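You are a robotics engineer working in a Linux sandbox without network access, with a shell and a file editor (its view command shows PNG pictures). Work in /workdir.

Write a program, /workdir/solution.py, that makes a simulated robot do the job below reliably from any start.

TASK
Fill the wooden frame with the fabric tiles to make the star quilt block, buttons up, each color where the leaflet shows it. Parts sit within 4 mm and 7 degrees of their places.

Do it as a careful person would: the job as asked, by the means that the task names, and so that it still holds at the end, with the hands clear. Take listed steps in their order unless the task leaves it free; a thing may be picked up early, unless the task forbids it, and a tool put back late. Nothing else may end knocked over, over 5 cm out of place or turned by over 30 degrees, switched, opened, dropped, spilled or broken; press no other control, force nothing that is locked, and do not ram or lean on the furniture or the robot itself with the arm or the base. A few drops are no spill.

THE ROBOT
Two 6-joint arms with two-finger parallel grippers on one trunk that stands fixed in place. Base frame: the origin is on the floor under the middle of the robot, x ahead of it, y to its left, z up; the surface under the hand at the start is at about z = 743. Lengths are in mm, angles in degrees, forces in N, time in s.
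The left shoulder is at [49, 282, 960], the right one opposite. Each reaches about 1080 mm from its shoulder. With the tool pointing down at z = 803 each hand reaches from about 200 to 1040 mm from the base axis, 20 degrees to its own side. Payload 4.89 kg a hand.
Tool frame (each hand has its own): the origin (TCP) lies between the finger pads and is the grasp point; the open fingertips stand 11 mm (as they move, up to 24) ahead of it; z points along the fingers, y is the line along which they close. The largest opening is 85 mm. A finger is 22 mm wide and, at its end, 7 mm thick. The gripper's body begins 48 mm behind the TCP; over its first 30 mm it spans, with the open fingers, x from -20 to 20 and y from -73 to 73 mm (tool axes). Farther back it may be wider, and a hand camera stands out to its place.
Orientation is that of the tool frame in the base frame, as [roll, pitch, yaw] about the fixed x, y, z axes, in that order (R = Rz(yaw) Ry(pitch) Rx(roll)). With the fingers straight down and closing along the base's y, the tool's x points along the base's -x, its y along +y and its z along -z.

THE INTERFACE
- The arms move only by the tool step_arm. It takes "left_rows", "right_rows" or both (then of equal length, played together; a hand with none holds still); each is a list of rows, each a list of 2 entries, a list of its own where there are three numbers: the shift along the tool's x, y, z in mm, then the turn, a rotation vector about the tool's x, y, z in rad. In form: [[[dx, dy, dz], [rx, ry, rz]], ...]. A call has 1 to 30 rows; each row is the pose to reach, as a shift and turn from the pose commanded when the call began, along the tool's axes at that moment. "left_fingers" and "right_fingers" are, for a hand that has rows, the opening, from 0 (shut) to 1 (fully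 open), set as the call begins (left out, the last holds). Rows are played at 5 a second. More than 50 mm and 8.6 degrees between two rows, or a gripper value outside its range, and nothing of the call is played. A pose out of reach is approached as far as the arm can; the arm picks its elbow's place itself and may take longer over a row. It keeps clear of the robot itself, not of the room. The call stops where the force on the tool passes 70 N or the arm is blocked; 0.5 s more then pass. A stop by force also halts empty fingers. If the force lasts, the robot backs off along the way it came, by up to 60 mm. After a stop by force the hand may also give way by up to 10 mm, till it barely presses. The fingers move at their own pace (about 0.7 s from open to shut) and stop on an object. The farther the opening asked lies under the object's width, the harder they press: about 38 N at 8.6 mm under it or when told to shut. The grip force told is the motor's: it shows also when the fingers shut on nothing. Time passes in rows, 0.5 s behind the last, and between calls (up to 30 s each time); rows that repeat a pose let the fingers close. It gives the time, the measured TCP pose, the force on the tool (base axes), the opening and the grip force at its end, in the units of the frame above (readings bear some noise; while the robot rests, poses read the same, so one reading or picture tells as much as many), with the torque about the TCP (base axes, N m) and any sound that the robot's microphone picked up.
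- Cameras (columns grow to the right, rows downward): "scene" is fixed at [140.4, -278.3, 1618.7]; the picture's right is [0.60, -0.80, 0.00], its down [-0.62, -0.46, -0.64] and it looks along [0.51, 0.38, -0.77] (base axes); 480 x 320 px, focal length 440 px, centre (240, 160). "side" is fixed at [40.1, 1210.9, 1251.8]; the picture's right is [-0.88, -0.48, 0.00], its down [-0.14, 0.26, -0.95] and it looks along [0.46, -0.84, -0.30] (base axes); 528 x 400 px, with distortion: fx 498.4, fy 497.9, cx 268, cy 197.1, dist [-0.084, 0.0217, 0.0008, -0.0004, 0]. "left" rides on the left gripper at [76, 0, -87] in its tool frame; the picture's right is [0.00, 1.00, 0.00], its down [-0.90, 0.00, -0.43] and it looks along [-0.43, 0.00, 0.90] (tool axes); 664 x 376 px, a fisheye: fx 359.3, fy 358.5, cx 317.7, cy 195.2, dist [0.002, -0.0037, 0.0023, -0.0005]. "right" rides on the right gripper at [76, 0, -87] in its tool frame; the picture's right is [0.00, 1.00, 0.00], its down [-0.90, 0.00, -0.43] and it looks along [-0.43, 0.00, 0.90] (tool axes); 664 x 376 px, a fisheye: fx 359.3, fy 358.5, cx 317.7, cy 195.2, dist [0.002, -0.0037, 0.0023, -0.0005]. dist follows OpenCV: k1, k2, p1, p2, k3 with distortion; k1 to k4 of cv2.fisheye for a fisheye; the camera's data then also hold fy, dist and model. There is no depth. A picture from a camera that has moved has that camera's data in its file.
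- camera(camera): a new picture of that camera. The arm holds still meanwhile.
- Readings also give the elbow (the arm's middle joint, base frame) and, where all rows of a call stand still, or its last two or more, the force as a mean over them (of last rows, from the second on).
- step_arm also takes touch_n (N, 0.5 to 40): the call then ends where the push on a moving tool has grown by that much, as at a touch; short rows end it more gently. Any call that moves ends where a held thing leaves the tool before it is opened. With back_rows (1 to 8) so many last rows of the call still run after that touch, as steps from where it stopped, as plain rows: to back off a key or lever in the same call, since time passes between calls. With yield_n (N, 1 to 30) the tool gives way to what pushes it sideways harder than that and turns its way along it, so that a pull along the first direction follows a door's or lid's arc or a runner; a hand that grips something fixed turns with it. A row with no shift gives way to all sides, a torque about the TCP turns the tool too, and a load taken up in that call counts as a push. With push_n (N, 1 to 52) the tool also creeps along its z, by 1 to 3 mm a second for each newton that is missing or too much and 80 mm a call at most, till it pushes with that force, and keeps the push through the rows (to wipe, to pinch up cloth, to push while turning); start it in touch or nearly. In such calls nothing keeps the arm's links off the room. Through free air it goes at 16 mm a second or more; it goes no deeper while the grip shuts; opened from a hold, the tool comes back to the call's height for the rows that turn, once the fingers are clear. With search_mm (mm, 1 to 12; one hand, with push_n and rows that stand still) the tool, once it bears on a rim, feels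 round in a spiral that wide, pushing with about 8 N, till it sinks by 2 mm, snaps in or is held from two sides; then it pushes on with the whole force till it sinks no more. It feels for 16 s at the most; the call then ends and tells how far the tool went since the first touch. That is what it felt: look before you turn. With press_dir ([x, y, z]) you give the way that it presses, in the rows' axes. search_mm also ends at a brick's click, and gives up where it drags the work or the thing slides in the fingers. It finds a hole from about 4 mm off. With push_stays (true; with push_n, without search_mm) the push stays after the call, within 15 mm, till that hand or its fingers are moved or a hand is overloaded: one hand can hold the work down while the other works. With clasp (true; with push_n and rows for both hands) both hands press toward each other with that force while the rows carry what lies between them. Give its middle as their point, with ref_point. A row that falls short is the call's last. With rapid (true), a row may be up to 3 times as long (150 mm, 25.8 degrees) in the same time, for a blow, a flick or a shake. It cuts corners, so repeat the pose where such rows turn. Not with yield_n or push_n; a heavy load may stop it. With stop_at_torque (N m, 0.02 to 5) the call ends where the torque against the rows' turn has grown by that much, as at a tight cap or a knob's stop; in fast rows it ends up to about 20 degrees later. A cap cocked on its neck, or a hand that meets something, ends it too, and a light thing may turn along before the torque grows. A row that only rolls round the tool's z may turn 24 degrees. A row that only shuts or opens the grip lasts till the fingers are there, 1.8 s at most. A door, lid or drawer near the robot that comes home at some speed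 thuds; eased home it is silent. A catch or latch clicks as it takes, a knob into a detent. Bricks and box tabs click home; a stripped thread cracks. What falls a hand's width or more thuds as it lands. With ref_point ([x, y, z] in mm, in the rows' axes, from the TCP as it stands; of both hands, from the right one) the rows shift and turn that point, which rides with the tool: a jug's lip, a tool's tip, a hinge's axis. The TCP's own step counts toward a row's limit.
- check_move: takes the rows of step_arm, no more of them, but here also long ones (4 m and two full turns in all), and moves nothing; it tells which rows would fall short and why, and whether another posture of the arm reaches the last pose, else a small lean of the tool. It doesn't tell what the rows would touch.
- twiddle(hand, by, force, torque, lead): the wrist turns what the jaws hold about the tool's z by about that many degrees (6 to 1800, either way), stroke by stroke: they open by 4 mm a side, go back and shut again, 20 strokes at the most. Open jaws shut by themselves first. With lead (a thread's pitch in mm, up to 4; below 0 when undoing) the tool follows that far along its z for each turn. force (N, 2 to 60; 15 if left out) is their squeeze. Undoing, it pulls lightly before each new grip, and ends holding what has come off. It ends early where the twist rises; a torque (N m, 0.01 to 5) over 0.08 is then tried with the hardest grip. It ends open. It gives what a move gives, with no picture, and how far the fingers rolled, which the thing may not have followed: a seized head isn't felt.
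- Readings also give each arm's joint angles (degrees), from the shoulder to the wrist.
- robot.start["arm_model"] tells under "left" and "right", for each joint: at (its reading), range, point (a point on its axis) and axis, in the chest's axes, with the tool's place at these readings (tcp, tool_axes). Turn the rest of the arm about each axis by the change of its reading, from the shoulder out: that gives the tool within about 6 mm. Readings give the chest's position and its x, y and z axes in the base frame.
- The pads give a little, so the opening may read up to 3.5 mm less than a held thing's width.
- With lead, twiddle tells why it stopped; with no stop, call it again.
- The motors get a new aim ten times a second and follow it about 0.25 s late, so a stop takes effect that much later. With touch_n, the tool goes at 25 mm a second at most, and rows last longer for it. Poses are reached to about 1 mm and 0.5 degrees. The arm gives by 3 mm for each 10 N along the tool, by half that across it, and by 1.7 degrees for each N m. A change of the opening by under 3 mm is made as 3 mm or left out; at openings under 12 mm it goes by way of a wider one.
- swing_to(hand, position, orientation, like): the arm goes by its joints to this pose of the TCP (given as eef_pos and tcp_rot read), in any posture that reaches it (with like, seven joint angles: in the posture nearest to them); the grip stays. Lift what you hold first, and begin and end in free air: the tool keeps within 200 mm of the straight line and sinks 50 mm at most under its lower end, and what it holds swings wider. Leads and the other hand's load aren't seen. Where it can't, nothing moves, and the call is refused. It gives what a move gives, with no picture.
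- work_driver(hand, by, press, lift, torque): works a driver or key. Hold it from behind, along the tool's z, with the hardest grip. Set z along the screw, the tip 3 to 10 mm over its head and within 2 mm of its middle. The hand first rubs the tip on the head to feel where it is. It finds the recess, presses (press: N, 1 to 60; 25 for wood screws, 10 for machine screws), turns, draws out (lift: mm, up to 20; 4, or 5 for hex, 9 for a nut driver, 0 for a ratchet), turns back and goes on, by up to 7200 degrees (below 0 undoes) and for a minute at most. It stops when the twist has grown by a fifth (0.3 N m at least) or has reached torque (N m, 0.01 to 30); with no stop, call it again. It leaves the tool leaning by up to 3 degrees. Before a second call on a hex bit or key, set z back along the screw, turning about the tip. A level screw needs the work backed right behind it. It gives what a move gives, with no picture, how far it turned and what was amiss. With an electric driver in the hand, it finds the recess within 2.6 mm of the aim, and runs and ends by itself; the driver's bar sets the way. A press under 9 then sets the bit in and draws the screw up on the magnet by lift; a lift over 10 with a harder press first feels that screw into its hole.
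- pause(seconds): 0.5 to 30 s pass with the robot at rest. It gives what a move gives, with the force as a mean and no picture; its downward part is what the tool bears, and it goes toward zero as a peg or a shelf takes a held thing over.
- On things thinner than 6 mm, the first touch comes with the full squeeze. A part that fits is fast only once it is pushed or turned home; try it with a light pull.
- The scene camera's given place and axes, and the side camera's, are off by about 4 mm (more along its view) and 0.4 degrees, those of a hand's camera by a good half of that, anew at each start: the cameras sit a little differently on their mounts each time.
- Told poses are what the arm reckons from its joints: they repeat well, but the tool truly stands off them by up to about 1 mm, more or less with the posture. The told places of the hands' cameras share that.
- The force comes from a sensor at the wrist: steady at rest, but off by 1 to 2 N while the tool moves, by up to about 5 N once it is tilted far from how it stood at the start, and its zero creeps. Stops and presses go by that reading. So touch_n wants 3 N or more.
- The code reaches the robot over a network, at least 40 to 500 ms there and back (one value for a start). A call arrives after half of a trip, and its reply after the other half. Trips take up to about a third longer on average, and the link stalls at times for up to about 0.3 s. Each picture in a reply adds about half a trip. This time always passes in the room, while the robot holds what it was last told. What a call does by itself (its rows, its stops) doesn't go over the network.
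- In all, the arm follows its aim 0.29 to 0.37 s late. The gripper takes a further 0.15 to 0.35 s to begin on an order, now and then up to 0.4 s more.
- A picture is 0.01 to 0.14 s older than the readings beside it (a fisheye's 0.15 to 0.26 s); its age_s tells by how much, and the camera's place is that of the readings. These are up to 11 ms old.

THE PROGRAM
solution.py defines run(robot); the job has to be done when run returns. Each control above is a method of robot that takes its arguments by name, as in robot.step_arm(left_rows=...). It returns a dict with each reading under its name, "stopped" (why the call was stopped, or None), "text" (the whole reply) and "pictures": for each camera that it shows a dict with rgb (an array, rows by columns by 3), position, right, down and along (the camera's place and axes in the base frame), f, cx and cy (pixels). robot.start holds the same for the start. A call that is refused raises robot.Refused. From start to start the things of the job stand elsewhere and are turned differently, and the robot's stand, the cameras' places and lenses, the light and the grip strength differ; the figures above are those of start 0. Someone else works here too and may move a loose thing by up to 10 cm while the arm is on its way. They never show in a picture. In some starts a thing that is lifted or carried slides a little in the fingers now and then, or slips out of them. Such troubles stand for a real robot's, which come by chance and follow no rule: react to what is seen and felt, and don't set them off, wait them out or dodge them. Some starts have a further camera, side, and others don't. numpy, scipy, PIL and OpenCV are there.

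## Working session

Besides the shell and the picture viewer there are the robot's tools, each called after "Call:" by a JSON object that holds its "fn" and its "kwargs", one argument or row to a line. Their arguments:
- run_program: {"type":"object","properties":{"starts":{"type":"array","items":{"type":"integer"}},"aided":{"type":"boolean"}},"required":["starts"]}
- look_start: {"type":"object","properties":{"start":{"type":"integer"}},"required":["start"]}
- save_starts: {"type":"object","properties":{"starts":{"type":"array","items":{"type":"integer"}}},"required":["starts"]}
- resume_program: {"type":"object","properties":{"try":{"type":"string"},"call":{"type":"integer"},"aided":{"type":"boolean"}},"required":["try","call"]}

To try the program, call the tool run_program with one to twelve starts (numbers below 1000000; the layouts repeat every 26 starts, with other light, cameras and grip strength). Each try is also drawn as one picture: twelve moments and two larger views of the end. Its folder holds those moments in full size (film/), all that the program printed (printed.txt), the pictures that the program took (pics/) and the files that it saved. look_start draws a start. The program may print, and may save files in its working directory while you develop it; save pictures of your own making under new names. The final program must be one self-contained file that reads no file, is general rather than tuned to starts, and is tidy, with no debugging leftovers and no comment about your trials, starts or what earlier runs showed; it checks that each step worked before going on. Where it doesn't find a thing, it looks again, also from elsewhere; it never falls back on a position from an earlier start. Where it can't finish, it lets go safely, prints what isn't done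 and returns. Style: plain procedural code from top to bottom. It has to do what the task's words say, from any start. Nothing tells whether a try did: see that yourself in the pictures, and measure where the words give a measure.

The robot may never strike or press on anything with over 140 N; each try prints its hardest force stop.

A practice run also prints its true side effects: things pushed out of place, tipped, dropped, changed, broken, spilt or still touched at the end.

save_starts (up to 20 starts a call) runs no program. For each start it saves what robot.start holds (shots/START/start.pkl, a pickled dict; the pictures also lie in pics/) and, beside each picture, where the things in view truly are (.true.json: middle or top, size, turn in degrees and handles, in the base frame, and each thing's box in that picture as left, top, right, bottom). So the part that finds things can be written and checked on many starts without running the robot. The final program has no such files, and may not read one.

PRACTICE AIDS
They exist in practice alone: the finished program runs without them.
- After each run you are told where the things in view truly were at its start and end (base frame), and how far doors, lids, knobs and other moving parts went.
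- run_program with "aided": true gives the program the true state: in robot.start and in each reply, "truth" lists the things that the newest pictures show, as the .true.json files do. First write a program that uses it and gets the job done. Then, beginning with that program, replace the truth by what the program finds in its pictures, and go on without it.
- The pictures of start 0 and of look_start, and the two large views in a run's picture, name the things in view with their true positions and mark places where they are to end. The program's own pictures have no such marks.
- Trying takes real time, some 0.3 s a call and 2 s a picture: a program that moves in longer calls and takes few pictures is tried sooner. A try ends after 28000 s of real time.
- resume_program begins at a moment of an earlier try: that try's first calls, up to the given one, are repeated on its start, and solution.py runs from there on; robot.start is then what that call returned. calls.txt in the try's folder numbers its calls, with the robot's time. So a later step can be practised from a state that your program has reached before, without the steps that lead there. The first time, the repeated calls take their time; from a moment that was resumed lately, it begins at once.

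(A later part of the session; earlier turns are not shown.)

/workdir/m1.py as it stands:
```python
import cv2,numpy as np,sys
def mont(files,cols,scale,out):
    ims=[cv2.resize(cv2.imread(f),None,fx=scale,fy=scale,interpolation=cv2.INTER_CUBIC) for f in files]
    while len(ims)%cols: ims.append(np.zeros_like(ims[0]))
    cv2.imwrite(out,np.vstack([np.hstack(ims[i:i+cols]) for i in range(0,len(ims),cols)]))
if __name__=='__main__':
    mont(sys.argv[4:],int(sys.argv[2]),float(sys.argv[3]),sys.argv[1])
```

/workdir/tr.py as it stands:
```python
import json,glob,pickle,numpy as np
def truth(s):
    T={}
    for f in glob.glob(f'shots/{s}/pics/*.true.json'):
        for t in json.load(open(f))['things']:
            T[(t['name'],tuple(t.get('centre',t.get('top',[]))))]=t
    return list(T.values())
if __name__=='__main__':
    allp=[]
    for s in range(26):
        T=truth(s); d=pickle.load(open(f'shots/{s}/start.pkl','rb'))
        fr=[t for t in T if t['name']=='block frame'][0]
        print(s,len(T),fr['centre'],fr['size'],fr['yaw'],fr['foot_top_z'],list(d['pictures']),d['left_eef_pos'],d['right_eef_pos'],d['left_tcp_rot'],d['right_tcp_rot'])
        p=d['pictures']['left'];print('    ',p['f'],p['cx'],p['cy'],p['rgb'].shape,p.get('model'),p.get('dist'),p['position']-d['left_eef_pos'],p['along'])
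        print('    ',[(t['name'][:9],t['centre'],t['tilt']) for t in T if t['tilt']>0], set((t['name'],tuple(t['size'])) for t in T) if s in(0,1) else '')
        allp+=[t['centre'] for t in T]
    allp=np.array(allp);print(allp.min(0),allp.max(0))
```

```bash
cd /workdir; ls -R runs/003_start0; cut -c1-700 runs/003_start0/printed.txt | grep -v -e right_ -e chest | head -150; cat runs/003_start0/calls.txt | cut -c1-200
```

```text
runs/003_start0:
calls.txt
film
film.png
pics
printed.txt
solution.py

runs/003_start0/film:
00_0s.png
01_0s.png
02_6s.png
03_6s.png
04_6s.png
05_13s.png
06_13s.png
07_19s.png
08_19s.png
09_19s.png
10_24s.png
11_24s.png

runs/003_start0/pics:
000_left.json
000_left.png
000_right.json
000_right.png
000_scene.json
000_scene.png
000_side.json
000_side.png
002_left.json
002_left.png
004_left.json
004_left.png
007_left.json
007_left.png
009_left.json
009_left.png
011_left.json
011_left.png
014_left.json
014_left.png
016_left.json
016_left.png
018_left.json
018_left.png
021_left.json
021_left.png
023_left.json
023_left.png
025_left.json
025_left.png
[{'name': 'block frame', 'centre': [705.0, 153.0, 762.0], 'size': [213.0, 213.0, 19.0], 'yaw': -92.0, 'tilt': 0, 'foot_top_z': [753.0, 772.0]}, {'name': 'large square tile', 'centre': [843.0, 428.0, 766.0], 'size': [89.0, 89.0, 26.0], 'yaw': -5.0, 'tilt': 0, 'foot_top_z': [753.0, 779.0]}, {'name': 'small square tile', 'centre': [812.0, 317.0, 766.0], 'size': [44.0, 44.0, 26.0], 'yaw': -86.0, 'tilt': 0, 'foot_top_z': [753.0, 779.0]}, {'name': 'small square tile', 'centre': [727.0, 415.0, 766.0], 'size': [44.0, 44.0, 26.0], 'yaw': 27.0, 'tilt': 0, 'foot_top_z': [753.0, 779.0]}, {'name': 'small square tile', 'centre': [548.0, -8.0, 765.0], 'size': [44.0, 44.0, 26.0], 'yaw': 145.0, 'tilt': 20, '
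clock: 2.0
left_eef_pos: [705.0, 153.2, 900.3]
left_tcp_rot: [179.9, -0.1, -180.0]
left_force: [-1.1, 0.3, 0.7]
left_moment: [-0.06, -0.16, 0.01]
left_width: 85.2
left_gripper_force: 0.0
left_joint angles: [11.4, 33.3, 0.0, 82.8, 116.0, 90.0, 11.4]
left_elbow: [287.0, 367.0, 1315.1]
left joints allow a turn about the tool's z of: [180.0, -160.0]
cam 0.8665509223937988 ['stopped', 'text', 'taken', 'truth', 'pictures'] taken
clock: 3.9
left_eef_pos: [760.1, 152.6, 880.3]
left_tcp_rot: [-179.9, -19.7, 180.0]
left_force: [0.0, 0.0, 0.4]
left_moment: [-0.02, -0.03, 0.02]
left_width: 85.2
left_gripper_force: 0.0
left_joint angles: [9.5, 52.4, 0.0, 49.1, 82.0, 86.7, 9.0]
left_elbow: [390.9, 357.0, 1219.9]
left joints allow a turn about the tool's z of: [180.0, -160.0]
cam 0.7866625785827637 ['stopped', 'text', 'taken', 'truth', 'pictures'] taken
clock: 6.4
left_eef_pos: [759.7, 100.4, 879.3]
left_tcp_rot: [-179.8, 24.6, -179.9]
left_force: [0.4, 0.2, 1.1]
left_moment: [-0.01, 0.1, -0.01]
left_width: 85.2
left_gripper_force: 0.0
left_joint angles: [16.7, 37.9, 0.0, 89.2, 150.9, 96.7, 15.3]
left_elbow: [308.1, 338.9, 1296.0]
left joints allow a turn about the tool's z of: [190.0, -160.0]
cam 1.0162224769592285 ['stopped', 'text', 'taken', 'truth', 'pictures'] taken
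clock: 8.3
left_eef_pos: [820.0, 40.3, 850.8]
left_tcp_rot: [179.8, 25.0, 180.0]
left_force: [0.0, 0.3, 0.6]
left_moment: [-0.03, 0.01, -0.02]
left_width: 85.2
left_gripper_force: 0.0
left_joint angles: [19.9, 49.4, 0.0, 72.3, 145.3, 98.5, 18.2]
left_elbow: [361.0, 303.1, 1236.0]
left joints allow a turn about the tool's z of: [190.0, -150.0]
cam 0.8564467430114746 ['stopped', 'text', 'taken', 'truth', 'pictures'] taken
clock: 11.2
left_eef_pos: [745.6, 322.7, 879.9]
left_tcp_rot: [-179.8, 0.3, 179.8]
left_force: [-0.3, 0.2, 0.5]
left_moment: [-0.01, -0.04, 0.0]
left_width: 85.2
left_gripper_force: 0.1
left_joint angles: [-3.1, 33.8, 0.0, 85.6, 119.6, 89.8, -3.3]
left_elbow: [296.0, 426.0, 1313.0]
left joints allow a turn about the tool's z of: [170.0, -170.0]
cam 0.834101676940918 ['stopped', 'text', 'taken', 'truth', 'pictures'] taken
clock: 12.8
left_eef_pos: [745.3, 321.4, 809.4]
left_tcp_rot: [179.6, -0.1, -179.7]
left_force: [0.3, 0.0, 0.9]
left_moment: [0.01, 0.02, 0.02]
left_width: 85.2
left_gripper_force: 0.2
left_joint angles: [-2.8, 39.1, 0.0, 88.3, 127.3, 90.4, -2.6]
left_elbow: [328.1, 426.1, 1290.0]
left joints allow a turn about the tool's z of: [170.0, -170.0]
cam 0.8947067260742188 ['stopped', 'text', 'taken', 'truth', 'pictures'] taken
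clock: 15.0
left_eef_pos: [744.5, 322.3, 810.4]
left_tcp_rot: [-179.7, -0.1, 179.8]
left_force: [0.0, 0.3, 0.7]
left_moment: [-0.04, -0.02, 0.02]
left_width: 29.6
left_gripper_force: 0.1
left_joint angles: [-3.1, 38.9, 0.0, 88.5, 127.3, 89.7, -3.4]
left_elbow: [327.1, 428.1, 1291.1]
left joints allow a turn about the tool's z of: [170.0, -170.0]
cam 0.8884756565093994 ['stopped', 'text', 'taken', 'truth', 'pictures'] taken
clock: 17.2
left_eef_pos: [745.0, 321.2, 809.9]
left_tcp_rot: [180.0, 0.3, 179.8]
left_force: [-0.7, 0.6, 0.8]
left_moment: [-0.09, -0.11, 0.01]
left_width: 0.0
left_gripper_force: 30.7
left_joint angles: [-3.0, 38.9, 0.0, 88.7, 127.9, 90.0, -3.2]
left_elbow: [327.1, 426.9, 1290.9]
left joints allow a turn about the tool's z of: [170.0, -170.0]
cam 0.926175594329834 ['stopped', 'text', 'taken', 'truth', 'pictures'] taken
clock: 19.1
left_eef_pos: [726.1, 415.9, 809.8]
left_tcp_rot: [180.0, -0.4, -179.8]
left_force: [0.2, 0.3, 0.4]
left_moment: [-0.03, 0.02, 0.0]
left_width: 85.2
left_gripper_force: 0.2
left_joint angles: [-11.2, 36.4, 0.0, 93.2, 129.3, 90.1, -11.0]
left_elbow: [309.1, 462.0, 1302.1]
left joints allow a turn about the tool's z of: [160.0, -180.0]
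cam 1.0388245582580566 ['stopped', 'text', 'taken', 'truth', 'pictures'] taken
clock: 21.0
left_eef_pos: [706.5, 505.2, 810.0]
left_tcp_rot: [-180.0, 0.3, -179.8]
left_force: [-0.3, -0.1, 0.4]
left_moment: [0.04, -0.04, 0.01]
left_width: 85.2
left_gripper_force: 0.1
left_joint angles: [-19.4, 34.7, 0.0, 96.5, 131.4, 89.9, -19.2]
left_elbow: [290.0, 493.9, 1309.9]
left joints allow a turn about the tool's z of: [150.0, -190.0]
cam 1.0850963592529297 ['stopped', 'text', 'taken', 'truth', 'pictures'] taken
clock: 23.3
left_eef_pos: [843.1, 427.6, 809.6]
left_tcp_rot: [179.8, -0.2, 179.9]
left_force: [-0.6, 0.6, 0.8]
left_moment: [-0.1, -0.09, 0.0]
left_width: 85.2
left_gripper_force: 0.1
left_joint angles: [-10.4, 49.9, 0.0, 67.8, 117.5, 90.2, -10.5]
left_elbow: [381.0, 471.1, 1234.0]
left joints allow a turn about the tool's z of: [160.0, -180.0]
cam 1.0082075595855713 ['stopped', 'text', 'taken', 'truth', 'pictures'] taken
[{'name': 'block frame', 'centre': [705.0, 153.0, 762.0], 'size': [213.0, 213.0, 19.0], 'yaw': -92.0, 'tilt': 0, 'foot_top_z': [753.0, 772.0]}, {'name': 'large square tile', 'centre': [843.0, 428.0, 766.0], 'size': [89.0, 89.0, 26.0], 'yaw': -5.0, 'tilt': 0, 'foot_top_z': [753.0, 779.0]}, {'name': 'small square tile', 'centre': [812.0, 317.0, 766.0], 'size': [44.0, 44.0, 26.0], 'yaw': -86.0, 'tilt': 0, 'foot_top_z': [753.0, 779.0]}, {'name': 'small square tile', 'centre': [727.0, 415.0, 766.0], 'size': [44.0, 44.0, 26.0], 'yaw': 27.0, 'tilt': 0, 'foot_top_z': [753.0, 779.0]}, {'name': 'small square tile', 'centre': [548.0, -8.0, 765.0], 'size': [44.0, 44.0, 26.0], 'yaw': 145.0, 'tilt': 20, '
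{'stopped': None, 'text': 'left hand would fall short: row 1 (row 1: joint 3 at its end (1 is at the shoulder); short by 261.0 mm and 0.0 degrees; no clear posture reaches the last pose from here)', 'left hand would fall short': 'row 1 (row 1: joint 3 at its end (1 is at the shoulder); short by 261.0 mm and 0.0 degrees; no clear posture reaches the last pose from here)', 'truth': [{'name': 'block frame', 'centre': [705.0, 153.0, 762.0], 'size': [213.0, 213.0, 19.0], 'yaw': -92.0, 'tilt': 0, 'foot_top_z': [753.0, 772.0]}, {'name': 'large square tile', 'centre': [843.0, 428.0, 766.0], 'size': [89.0, 89.0, 26.0], 'yaw': -5.0, 'tilt': 0, 'foot_top_z': [753.0, 779.0]}, {'name': 'small square tile
1 2.0 s step_arm
2 2.3 s camera
3 3.9 s step_arm
4 4.1 s camera
5 6.4 s step_arm
6 6.6 s camera
7 8.3 s step_arm
8 8.5 s camera
9 11.2 s step_arm
10 11.4 s camera
11 12.8 s step_arm
12 13.0 s camera
13 15.0 s step_arm
14 15.3 s camera
15 17.2 s step_arm
16 17.4 s camera
17 19.1 s step_arm
18 19.4 s camera
19 21.0 s step_arm
20 21.3 s camera
21 23.3 s step_arm
22 23.7 s camera
23 24.0 s check_move
```

View /workdir/runs/003_start0/film.png

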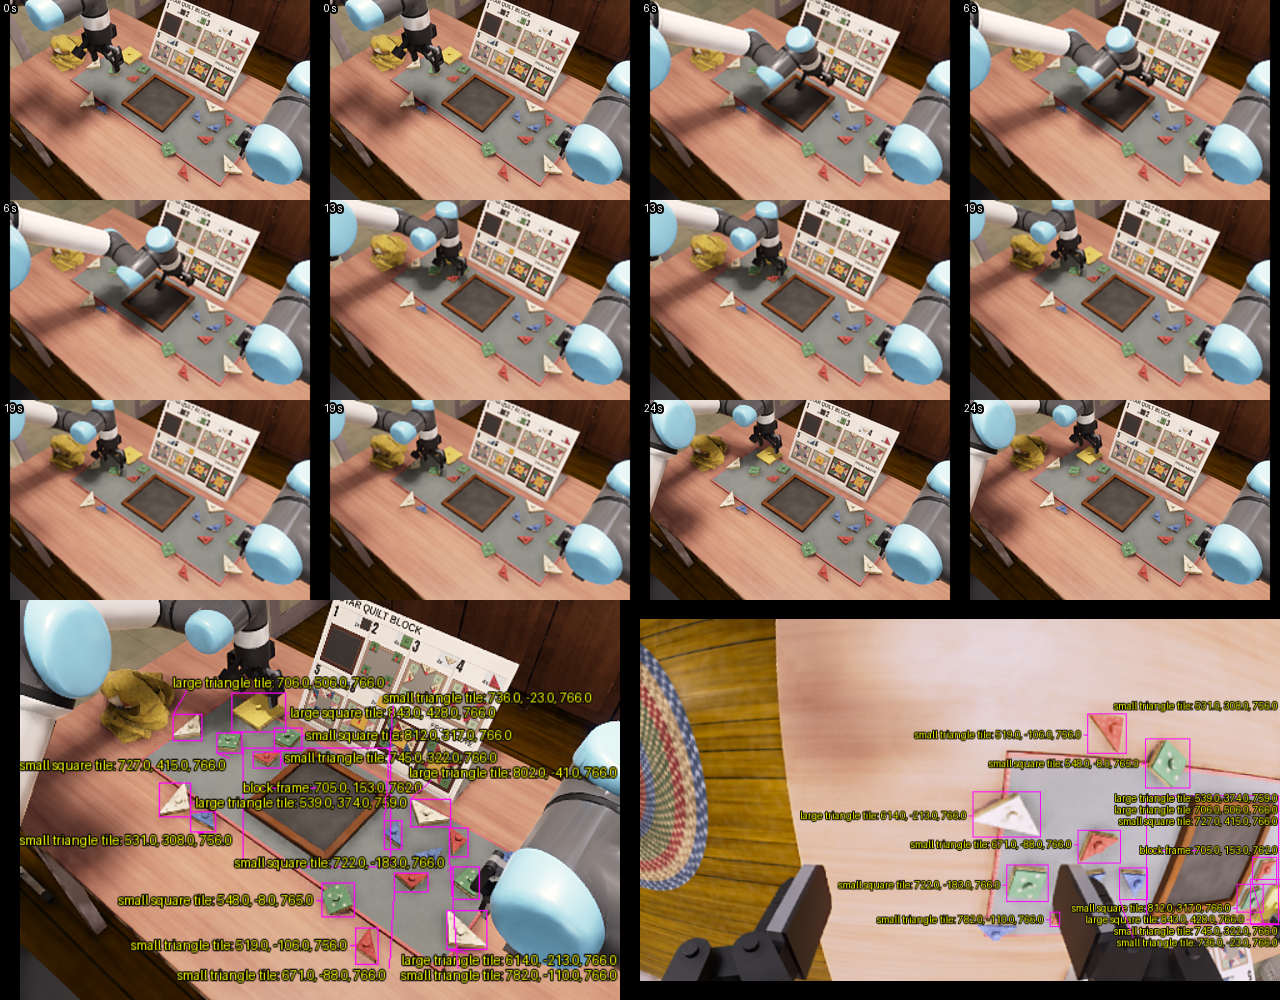

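```bash
cd /workdir; P=runs/003_start0/pics; python3 m1.py v/a.png 2 1.5 $P/{002,004,007,009,011,014}_left.png;  python3 m1.py v/b.png 2 1.5 $P/{016,018,021,023,025}_left.png; grep ^move runs/003_start0/printed.txt | cut -c1-60; grep ^move runs/003_start0/printed.txt | head -1; for f in $P/0*_left.json; do cat $f; echo; done
```

```text
move 1.235292673110962 [705, 153, 900] ['stopped', 'text', '
move 0.9776296615600586 [760, 153, 880] ['stopped', 'text', 
move 1.4510345458984375 [760, 100, 880] ['stopped', 'text', 
move 0.9913609027862549 [820, 40, 850] ['stopped', 'text', '
move 1.5996127128601074 [745, 322, 880] ['stopped', 'text', 
move 0.894477128982544 [745, 322, 810] ['stopped', 'text', '
move 1.160526990890503 [745, 322, 810] ['stopped', 'text', '
move 1.242102861404419 [745, 322, 810] ['stopped', 'text', '
move 1.1959683895111084 [727, 415, 810] ['stopped', 'text', 
move 1.0980985164642334 [706, 506, 810] ['stopped', 'text', 
move 1.2552475929260254 [843, 428, 810] ['stopped', 'text', 
move 1.235292673110962 [705, 153, 900] ['stopped', 'text', 'clock', 'left_eef_pos', 'left_tcp_rot', 'left_force', 'left_moment', 'left_width', 'left_gripper_force', 'left_joint angles', 'left_elbow', 'right_eef_pos', 'right_tcp_rot', 'right_force', 'right_moment', 'right_width', 'right_gripper_force', 'right_joint angles', 'right_elbow', "left joints allow a turn about the tool's z of", 'chest position', 'chest axes', 'truth', 'pictures'] []
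{"position": [475.6, 244.9, 1115.3], "right": [-0.0009, 1.0, 0.0006], "down": [0.9029, 0.0005, 0.4299], "along": [0.4299, 0.0009, -0.9029], "f": 359.3, "cx": 317.7, "cy": 195.2, "fy": 358.5, "dist": [0.002, -0.0037, 0.0023, -0.0005], "model": "fisheye", "age_s": 0.182}
{"position": [629.5, 151.6, 987.5], "right": [-0.0002, 1.0, 0.0009], "down": [0.903, -0.0002, 0.4297], "along": [0.4297, 0.0008, -0.903], "f": 359.3, "cx": 317.7, "cy": 195.2, "fy": 358.5, "dist": [0.002, -0.0037, 0.0023, -0.0005], "model": "fisheye", "age_s": 0.193}
{"position": [718.7, 151.5, 987.7], "right": [-0.0004, 1.0, 0.0002], "down": [0.995, 0.0003, 0.0996], "along": [0.0996, 0.0003, -0.995], "f": 359.3, "cx": 317.7, "cy": 195.2, "fy": 358.5, "dist": [0.002, -0.0037, 0.0023, -0.0005], "model": "fisheye", "age_s": 0.207}
{"position": [654.7, 98.8, 927.1], "right": [-0.0004, 1.0, -0.002], "down": [0.6411, 0.0018, 0.7674], "along": [0.7674, -0.001, -0.6411], "f": 359.3, "cx": 317.7, "cy": 195.2, "fy": 358.5, "dist": [0.002, -0.0037, 0.0023, -0.0005], "model": "fisheye", "age_s": 0.188}
{"position": [714.6, 38.5, 897.8], "right": [-0.0003, 1.0, 0.0041], "down": [0.6365, -0.0029, 0.7713], "along": [0.7713, 0.0028, -0.6365], "f": 359.3, "cx": 317.7, "cy": 195.2, "fy": 358.5, "dist": [0.002, -0.0037, 0.0023, -0.0005], "model": "fisheye", "age_s": 0.191}
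{"position": [669.9, 321.5, 966.9], "right": [0.0038, 1.0, -0.0007], "down": [0.9012, -0.0031, 0.4335], "along": [0.4335, -0.0023, -0.9012], "f": 359.3, "cx": 317.7, "cy": 195.2, "fy": 358.5, "dist": [0.002, -0.0037, 0.0023, -0.0005], "model": "fisheye", "age_s": 0.197}
{"position": [669.8, 318.8, 896.8], "right": [-0.0049, 1.0, 0.0073], "down": [0.9035, 0.0013, 0.4286], "along": [0.4285, 0.0087, -0.9035], "f": 359.3, "cx": 317.7, "cy": 195.2, "fy": 358.5, "dist": [0.002, -0.0037, 0.0023, -0.0005], "model": "fisheye", "age_s": 0.198}
{"position": [669.2, 321.2, 898.1], "right": [0.0038, 1.0, -0.004], "down": [0.9035, -0.0018, 0.4287], "along": [0.4287, -0.0053, -0.9034], "f": 359.3, "cx": 317.7, "cy": 195.2, "fy": 358.5, "dist": [0.002, -0.0037, 0.0023, -0.0005], "model": "fisheye", "age_s": 0.206}
{"position": [669.0, 320.0, 896.9], "right": [0.0037, 1.0, 0.0009], "down": [0.9005, -0.0038, 0.4348], "along": [0.4348, -0.0008, -0.9005], "f": 359.3, "cx": 317.7, "cy": 195.2, "fy": 358.5, "dist": [0.002, -0.0037, 0.0023, -0.0005], "model": "fisheye", "age_s": 0.205}
{"position": [651.1, 414.0, 897.5], "right": [-0.0036, 1.0, 0.0033], "down": [0.9058, 0.002, 0.4237], "along": [0.4237, 0.0045, -0.9058], "f": 359.3, "cx": 317.7, "cy": 195.2, "fy": 358.5, "dist": [0.002, -0.0037, 0.0023, -0.0005], "model": "fisheye", "age_s": 0.195}
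{"position": [630.7, 503.4, 897.1], "right": [-0.0034, 1.0, 0.0027], "down": [0.9007, 0.0019, 0.4346], "along": [0.4345, 0.0038, -0.9007], "f": 359.3, "cx": 317.7, "cy": 195.2, "fy": 358.5, "dist": [0.002, -0.0037, 0.0023, -0.0005], "model": "fisheye", "age_s": 0.181}
{"position": [767.8, 425.7, 897.1], "right": [0.0015, 1.0, 0.0044], "down": [0.9036, -0.0032, 0.4284], "along": [0.4284, 0.0034, -0.9036], "f": 359.3, "cx": 317.7, "cy": 195.2, "fy": 358.5, "dist": [0.002, -0.0037, 0.0023, -0.0005], "model": "fisheye", "age_s": 0.186}
```

View /workdir/v/a.png

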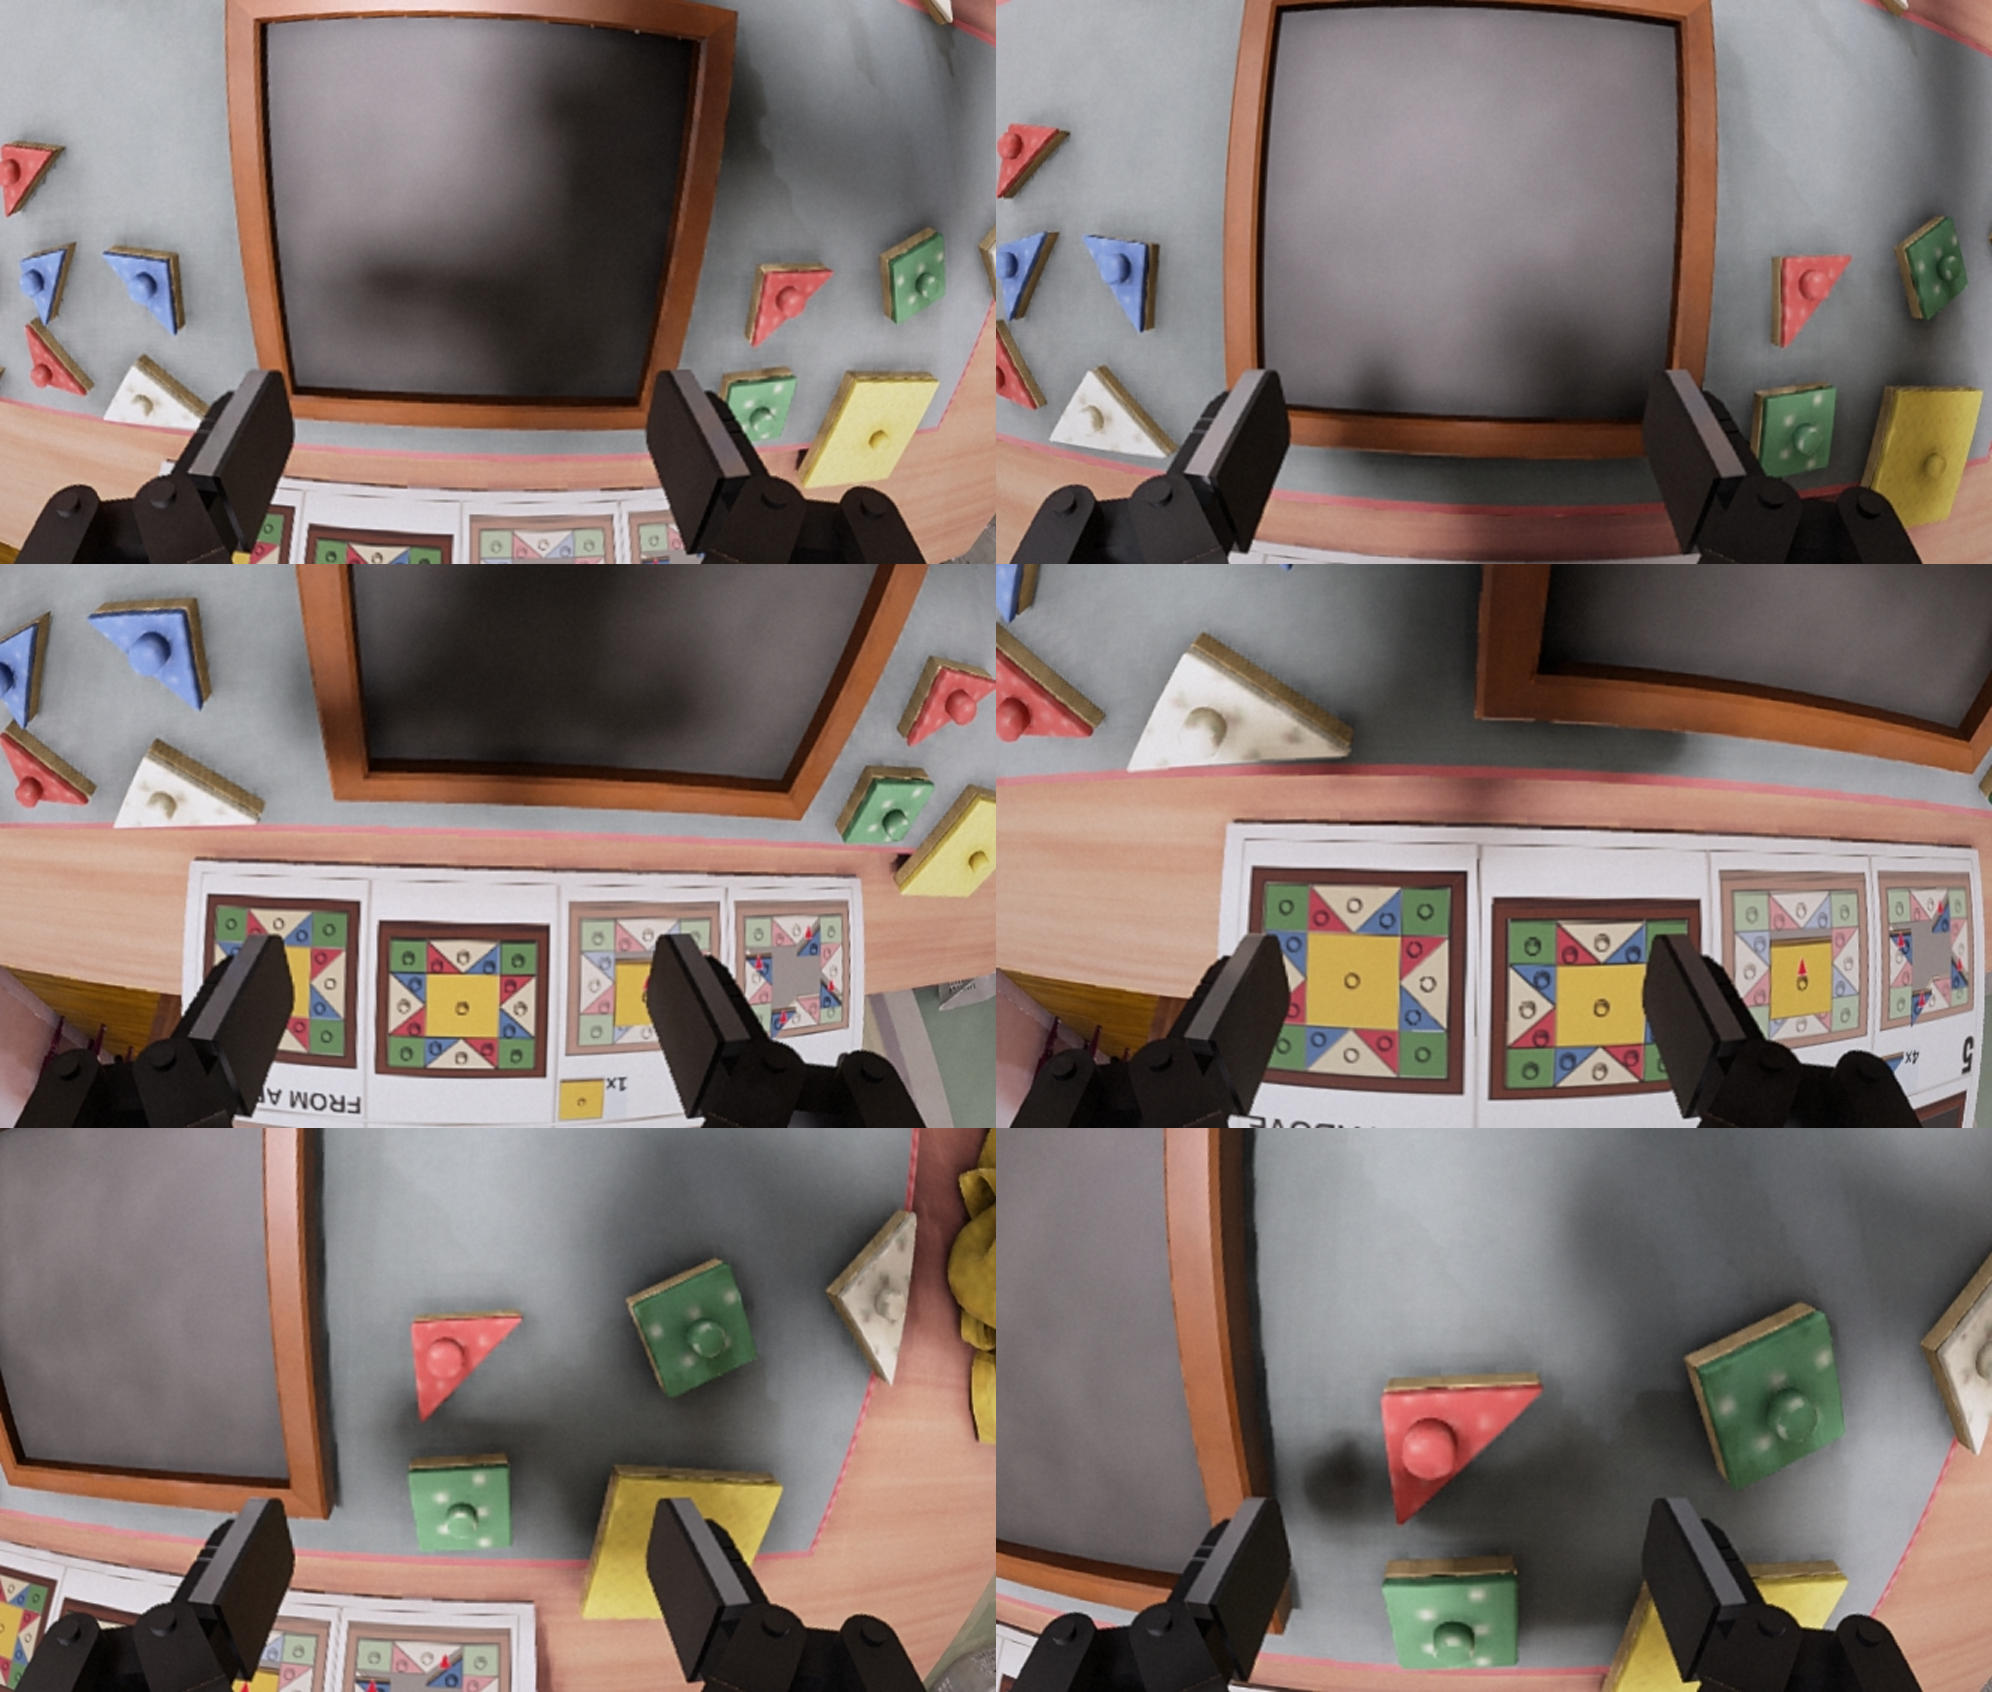

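View /workdir/v/b.png

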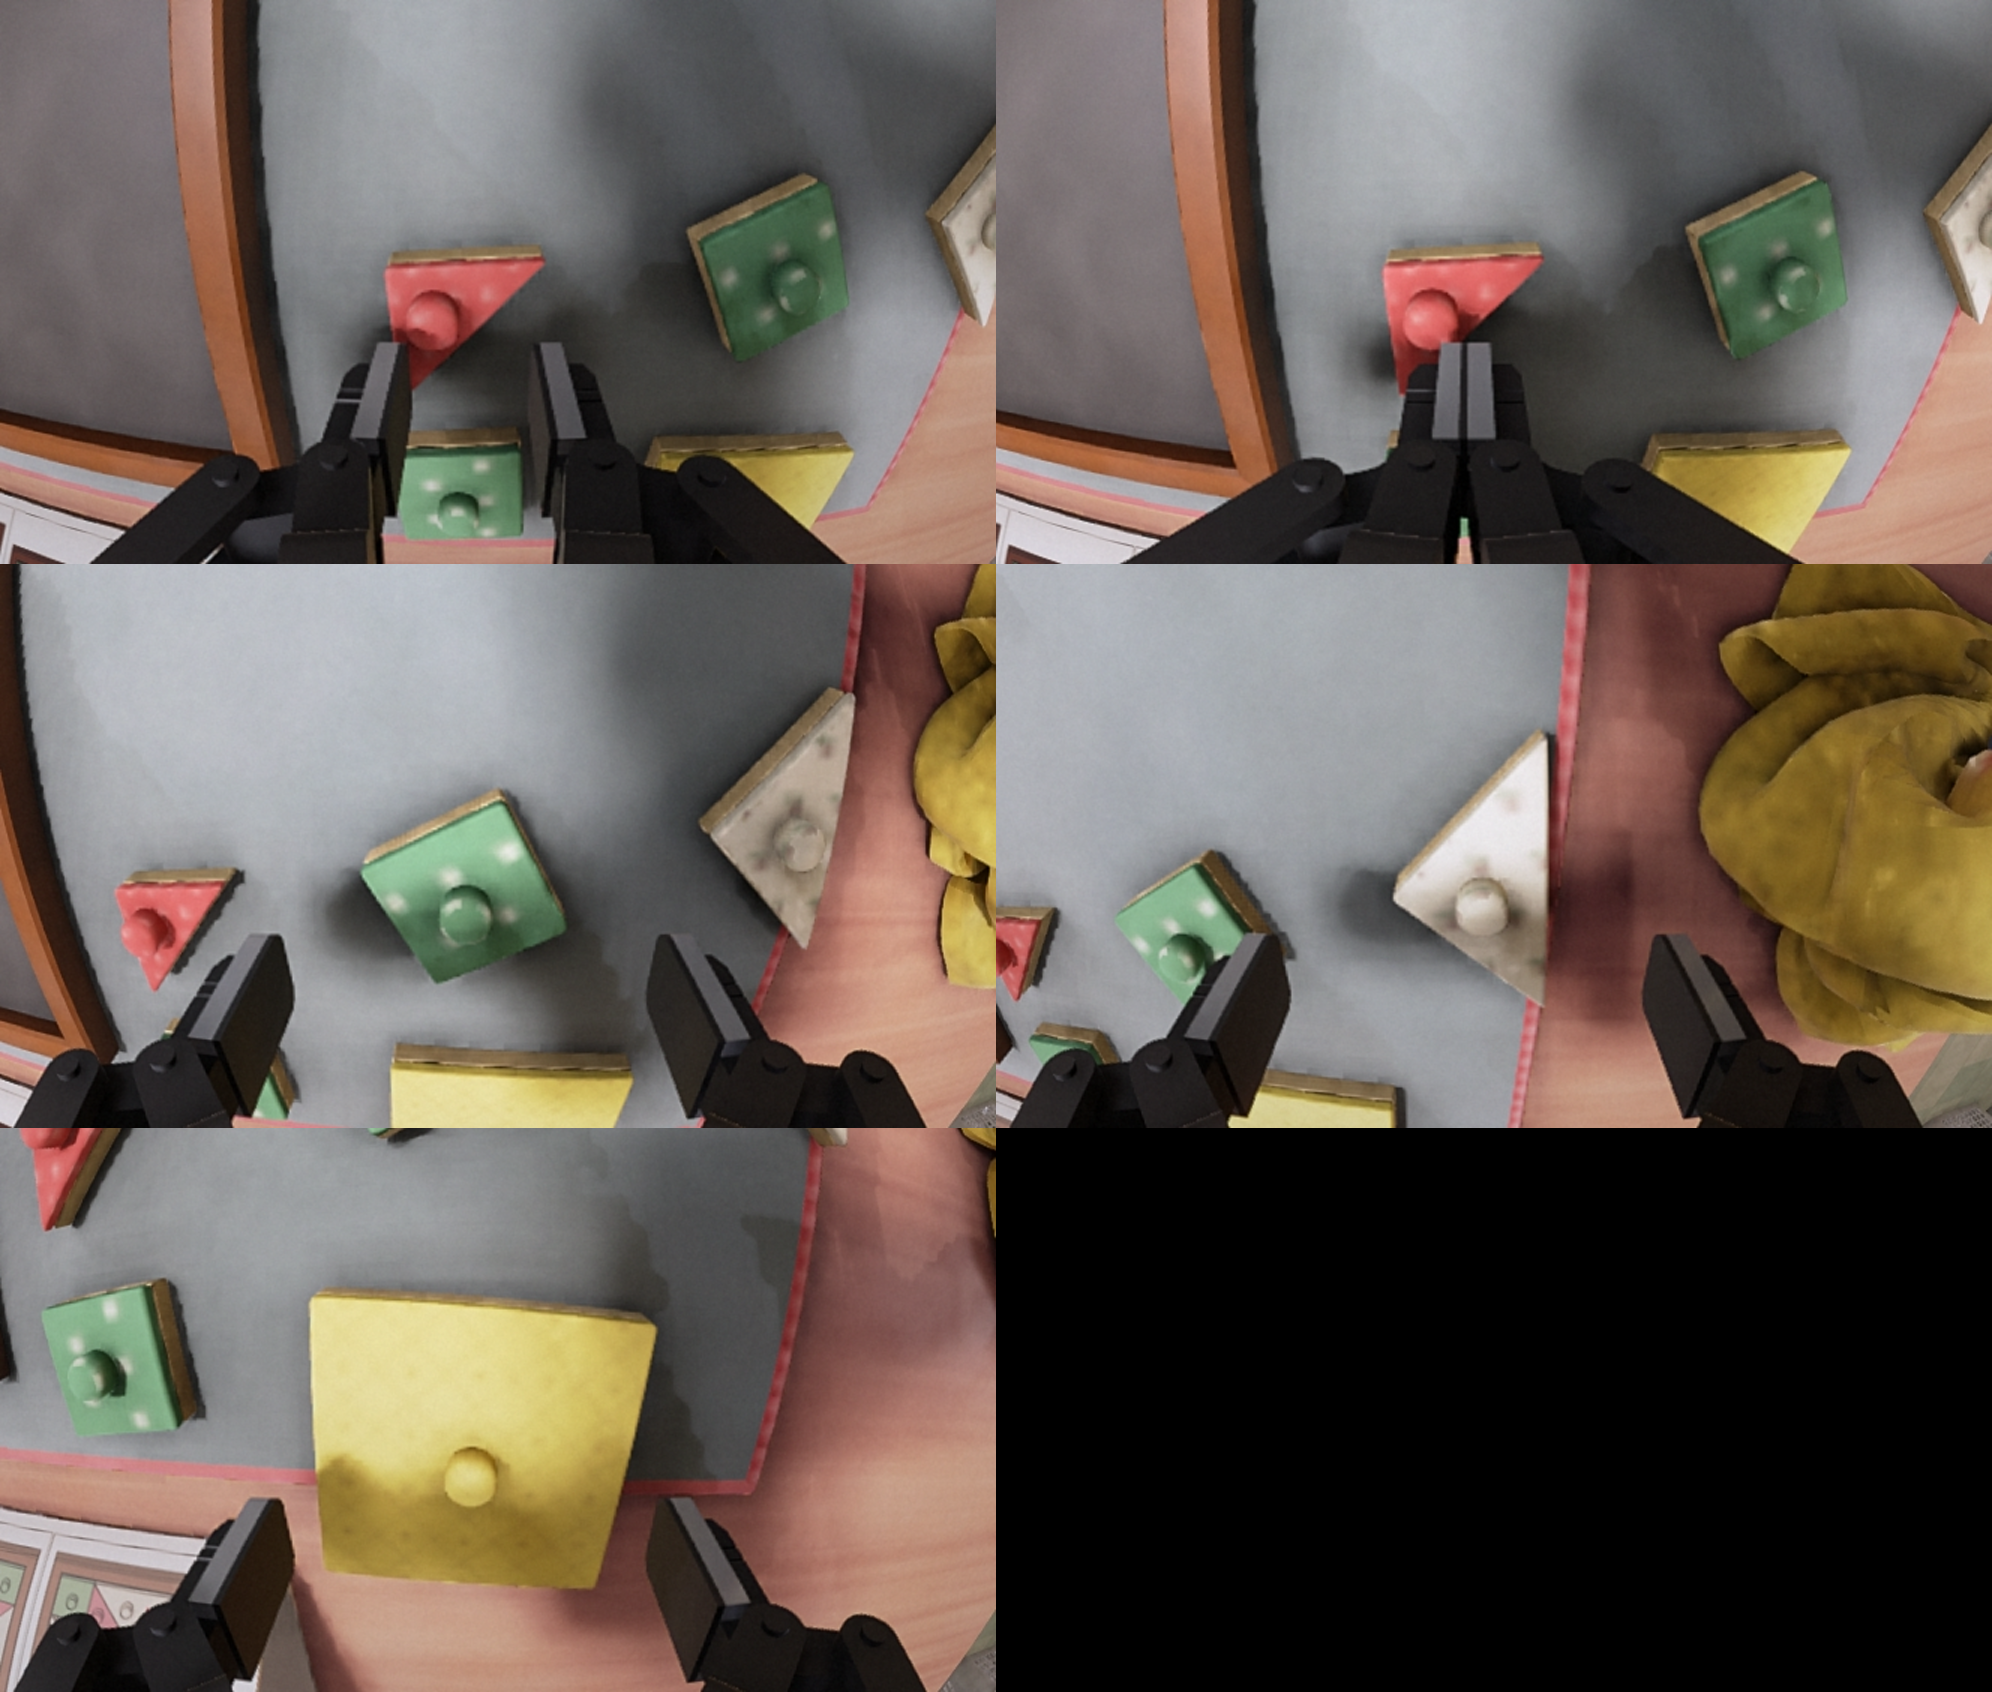

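```bash
cd /workdir; python3 - <<'E'
from tr import *
import cv2
im=np.full((700,1100,3),255,np.uint8)
for s in range(26):
    T=truth(s); fr=[t for t in T if t['name']=='block frame'][0]
    for t in T:
        d=np.array(t['centre'][:2])-fr['centre'][:2]
        c={'large square tile':(0,200,200),'small square tile':(0,160,0),'large triangle tile':(120,120,120),'small triangle tile':(0,0,255),'block frame':(0,0,0)}[t['name']]
        cv2.circle(im,(int(550-d[1]),int(350-d[0])),4,c,-1 if t['tilt'] else 1)
cv2.rectangle(im,(550-106,350-106),(550+106,350+106),(0,0,0))
for k in range(-5,6): cv2.line(im,(550+100*k,0),(550+100*k,10),(0,0,0));cv2.line(im,(0,350+100*k),(10,350+100*k),(0,0,0))
cv2.imwrite('v/a.png',im)
E
cat > solution.py <<'E'
import numpy as np, time, pickle
from scipy.spatial.transform import Rotation as Rot
np.set_printoptions(precision=2,suppress=True)
def run(robot):
    st={'r':robot.start}
    def pose(h):
        r=st['r']; return np.array(r[h+'_eef_pos']),Rot.from_euler('xyz',r[h+'_tcp_rot'],degrees=True).as_matrix()
    cmd={h:pose(h) for h in('left','right')}
    def rep(h,tag):
        p,R=pose(h); r=st['r']
        print(tag,r['clock'],'p',p,'err',p-cmd[h][0],np.degrees(Rot.from_matrix(R@cmd[h][1].T).as_rotvec()),'F',r[h+'_force'],'w',r[h+'_width'],r[h+'_gripper_force'],r['stopped'],[ (k,v) for k,v in r.items() if k not in robot.start and 'allow' not in k])
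    def move(h,p,R,step=40,hold=0,tag='move',**k):
        p0,R0=cmd[h]
        d=R0.T@(np.array(p)-p0); w=Rot.from_matrix(R0.T@R).as_rotvec()
        n=int(max(np.linalg.norm(d)/step,np.degrees(np.linalg.norm(w))/8))+1
        rows=[[(d*(i+1)/n).tolist(),(w*(i+1)/n).tolist()] for i in range(n)]
        rows+=[rows[-1]]*hold
        st['r']=robot.step_arm(**{h+'_rows':rows},**k)
        cmd[h]=(np.array(p,float),R); rep(h,tag)
    def pause(h,s=0.5):
        st['r']=robot.pause(seconds=s); rep(h,' pause')
    def down(yaw,pitch=0): return Rot.from_euler('z',yaw,degrees=True).as_matrix()@np.diag([-1.,1,-1])@Rot.from_euler('y',pitch,degrees=True).as_matrix()
    def cam(h):
        r=robot.camera(camera=h); c=r['pictures'][h]; p,R=pose(h)
        print('  cam',R.T@(c['position']-p),Rot.from_matrix(R.T@np.c_[c['right'],c['down'],c['along']]).as_euler('xyz',degrees=True)); return r
    def tr(i): print('   truth',[(t['name'][:9],t['centre'],t['yaw'],t['tilt']) for t in st['r']['truth'] if np.hypot(*(np.array(t['centre'][:2])-pose('left')[0][:2]))<20 or t['name']=='block frame'])
    h='left'
    move(h,[727,415,830],down(0)); pause(h); pause(h); pause(h,2); cam(h); cam(h)
    for i in range(3): move(h,[727,415,830],down(0),tag='same')
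    for i in range(1,6): move(h,[727+.3*i,415,830],down(0),tag='small')
    for i in range(1,4): move(h,[727,415+i,830],down(0),tag='1mm')
    for y in (60,-60,27): move(h,[727,415,820],down(y),hold=1,left_fingers=0.35); pause(h)
    move(h,[727,415,780],down(27),step=4,touch_n=4,tag='touch'); pause(h)
    cmd[h]=pose(h); move(h,*cmd[h],tag='zero'); 
    p=cmd[h][0].copy()
    move(h,p+[0,0,3],down(27)); cam(h)
    move(h,p+[0,0,3],down(27),left_fingers=0,tag='close'); pause(h);cam(h);tr(3)
    move(h,p+[0,0,40],down(27)); cam(h);tr(3)
    move(h,[705,153,p[2]+40],down(-2)); cam(h);tr(3)
    move(h,[705,153,p[2]-5],down(-2),step=4,touch_n=4,tag='touch'); pause(h);cam(h);tr(3)
    cmd[h]=pose(h); p=cmd[h][0].copy()
    move(h,[705,153+60,p[2]+1.5],down(-2),step=10);tr(3)
    move(h,[705,153+78,p[2]+1.5],down(-2),step=1,touch_n=4,tag='wall');pause(h);cam(h);tr(3)
    cmd[h]=pose(h); p=cmd[h][0].copy()
    move(h,p,down(-2),left_fingers=0.3,tag='open');tr(3)
    move(h,p+[0,0,40],down(-2));cam(h);tr(3)
    move(h,[705,153,800],down(0),left_fingers=0)
    move(h,[705,153,770],down(0),step=1.1,touch_n=4,tag='floor');pause(h);cam(h)
    cmd[h]=pose(h)
    move(h,[705,153,850],down(0),left_fingers=1)
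    move(h,[690,318,800],down(0,-45));cam(h)
    move(h,[715,318,790],down(0,-45));cam(h)
    move(h,[690,318,900],down(0,0))
E
```

```text
(no output)
```

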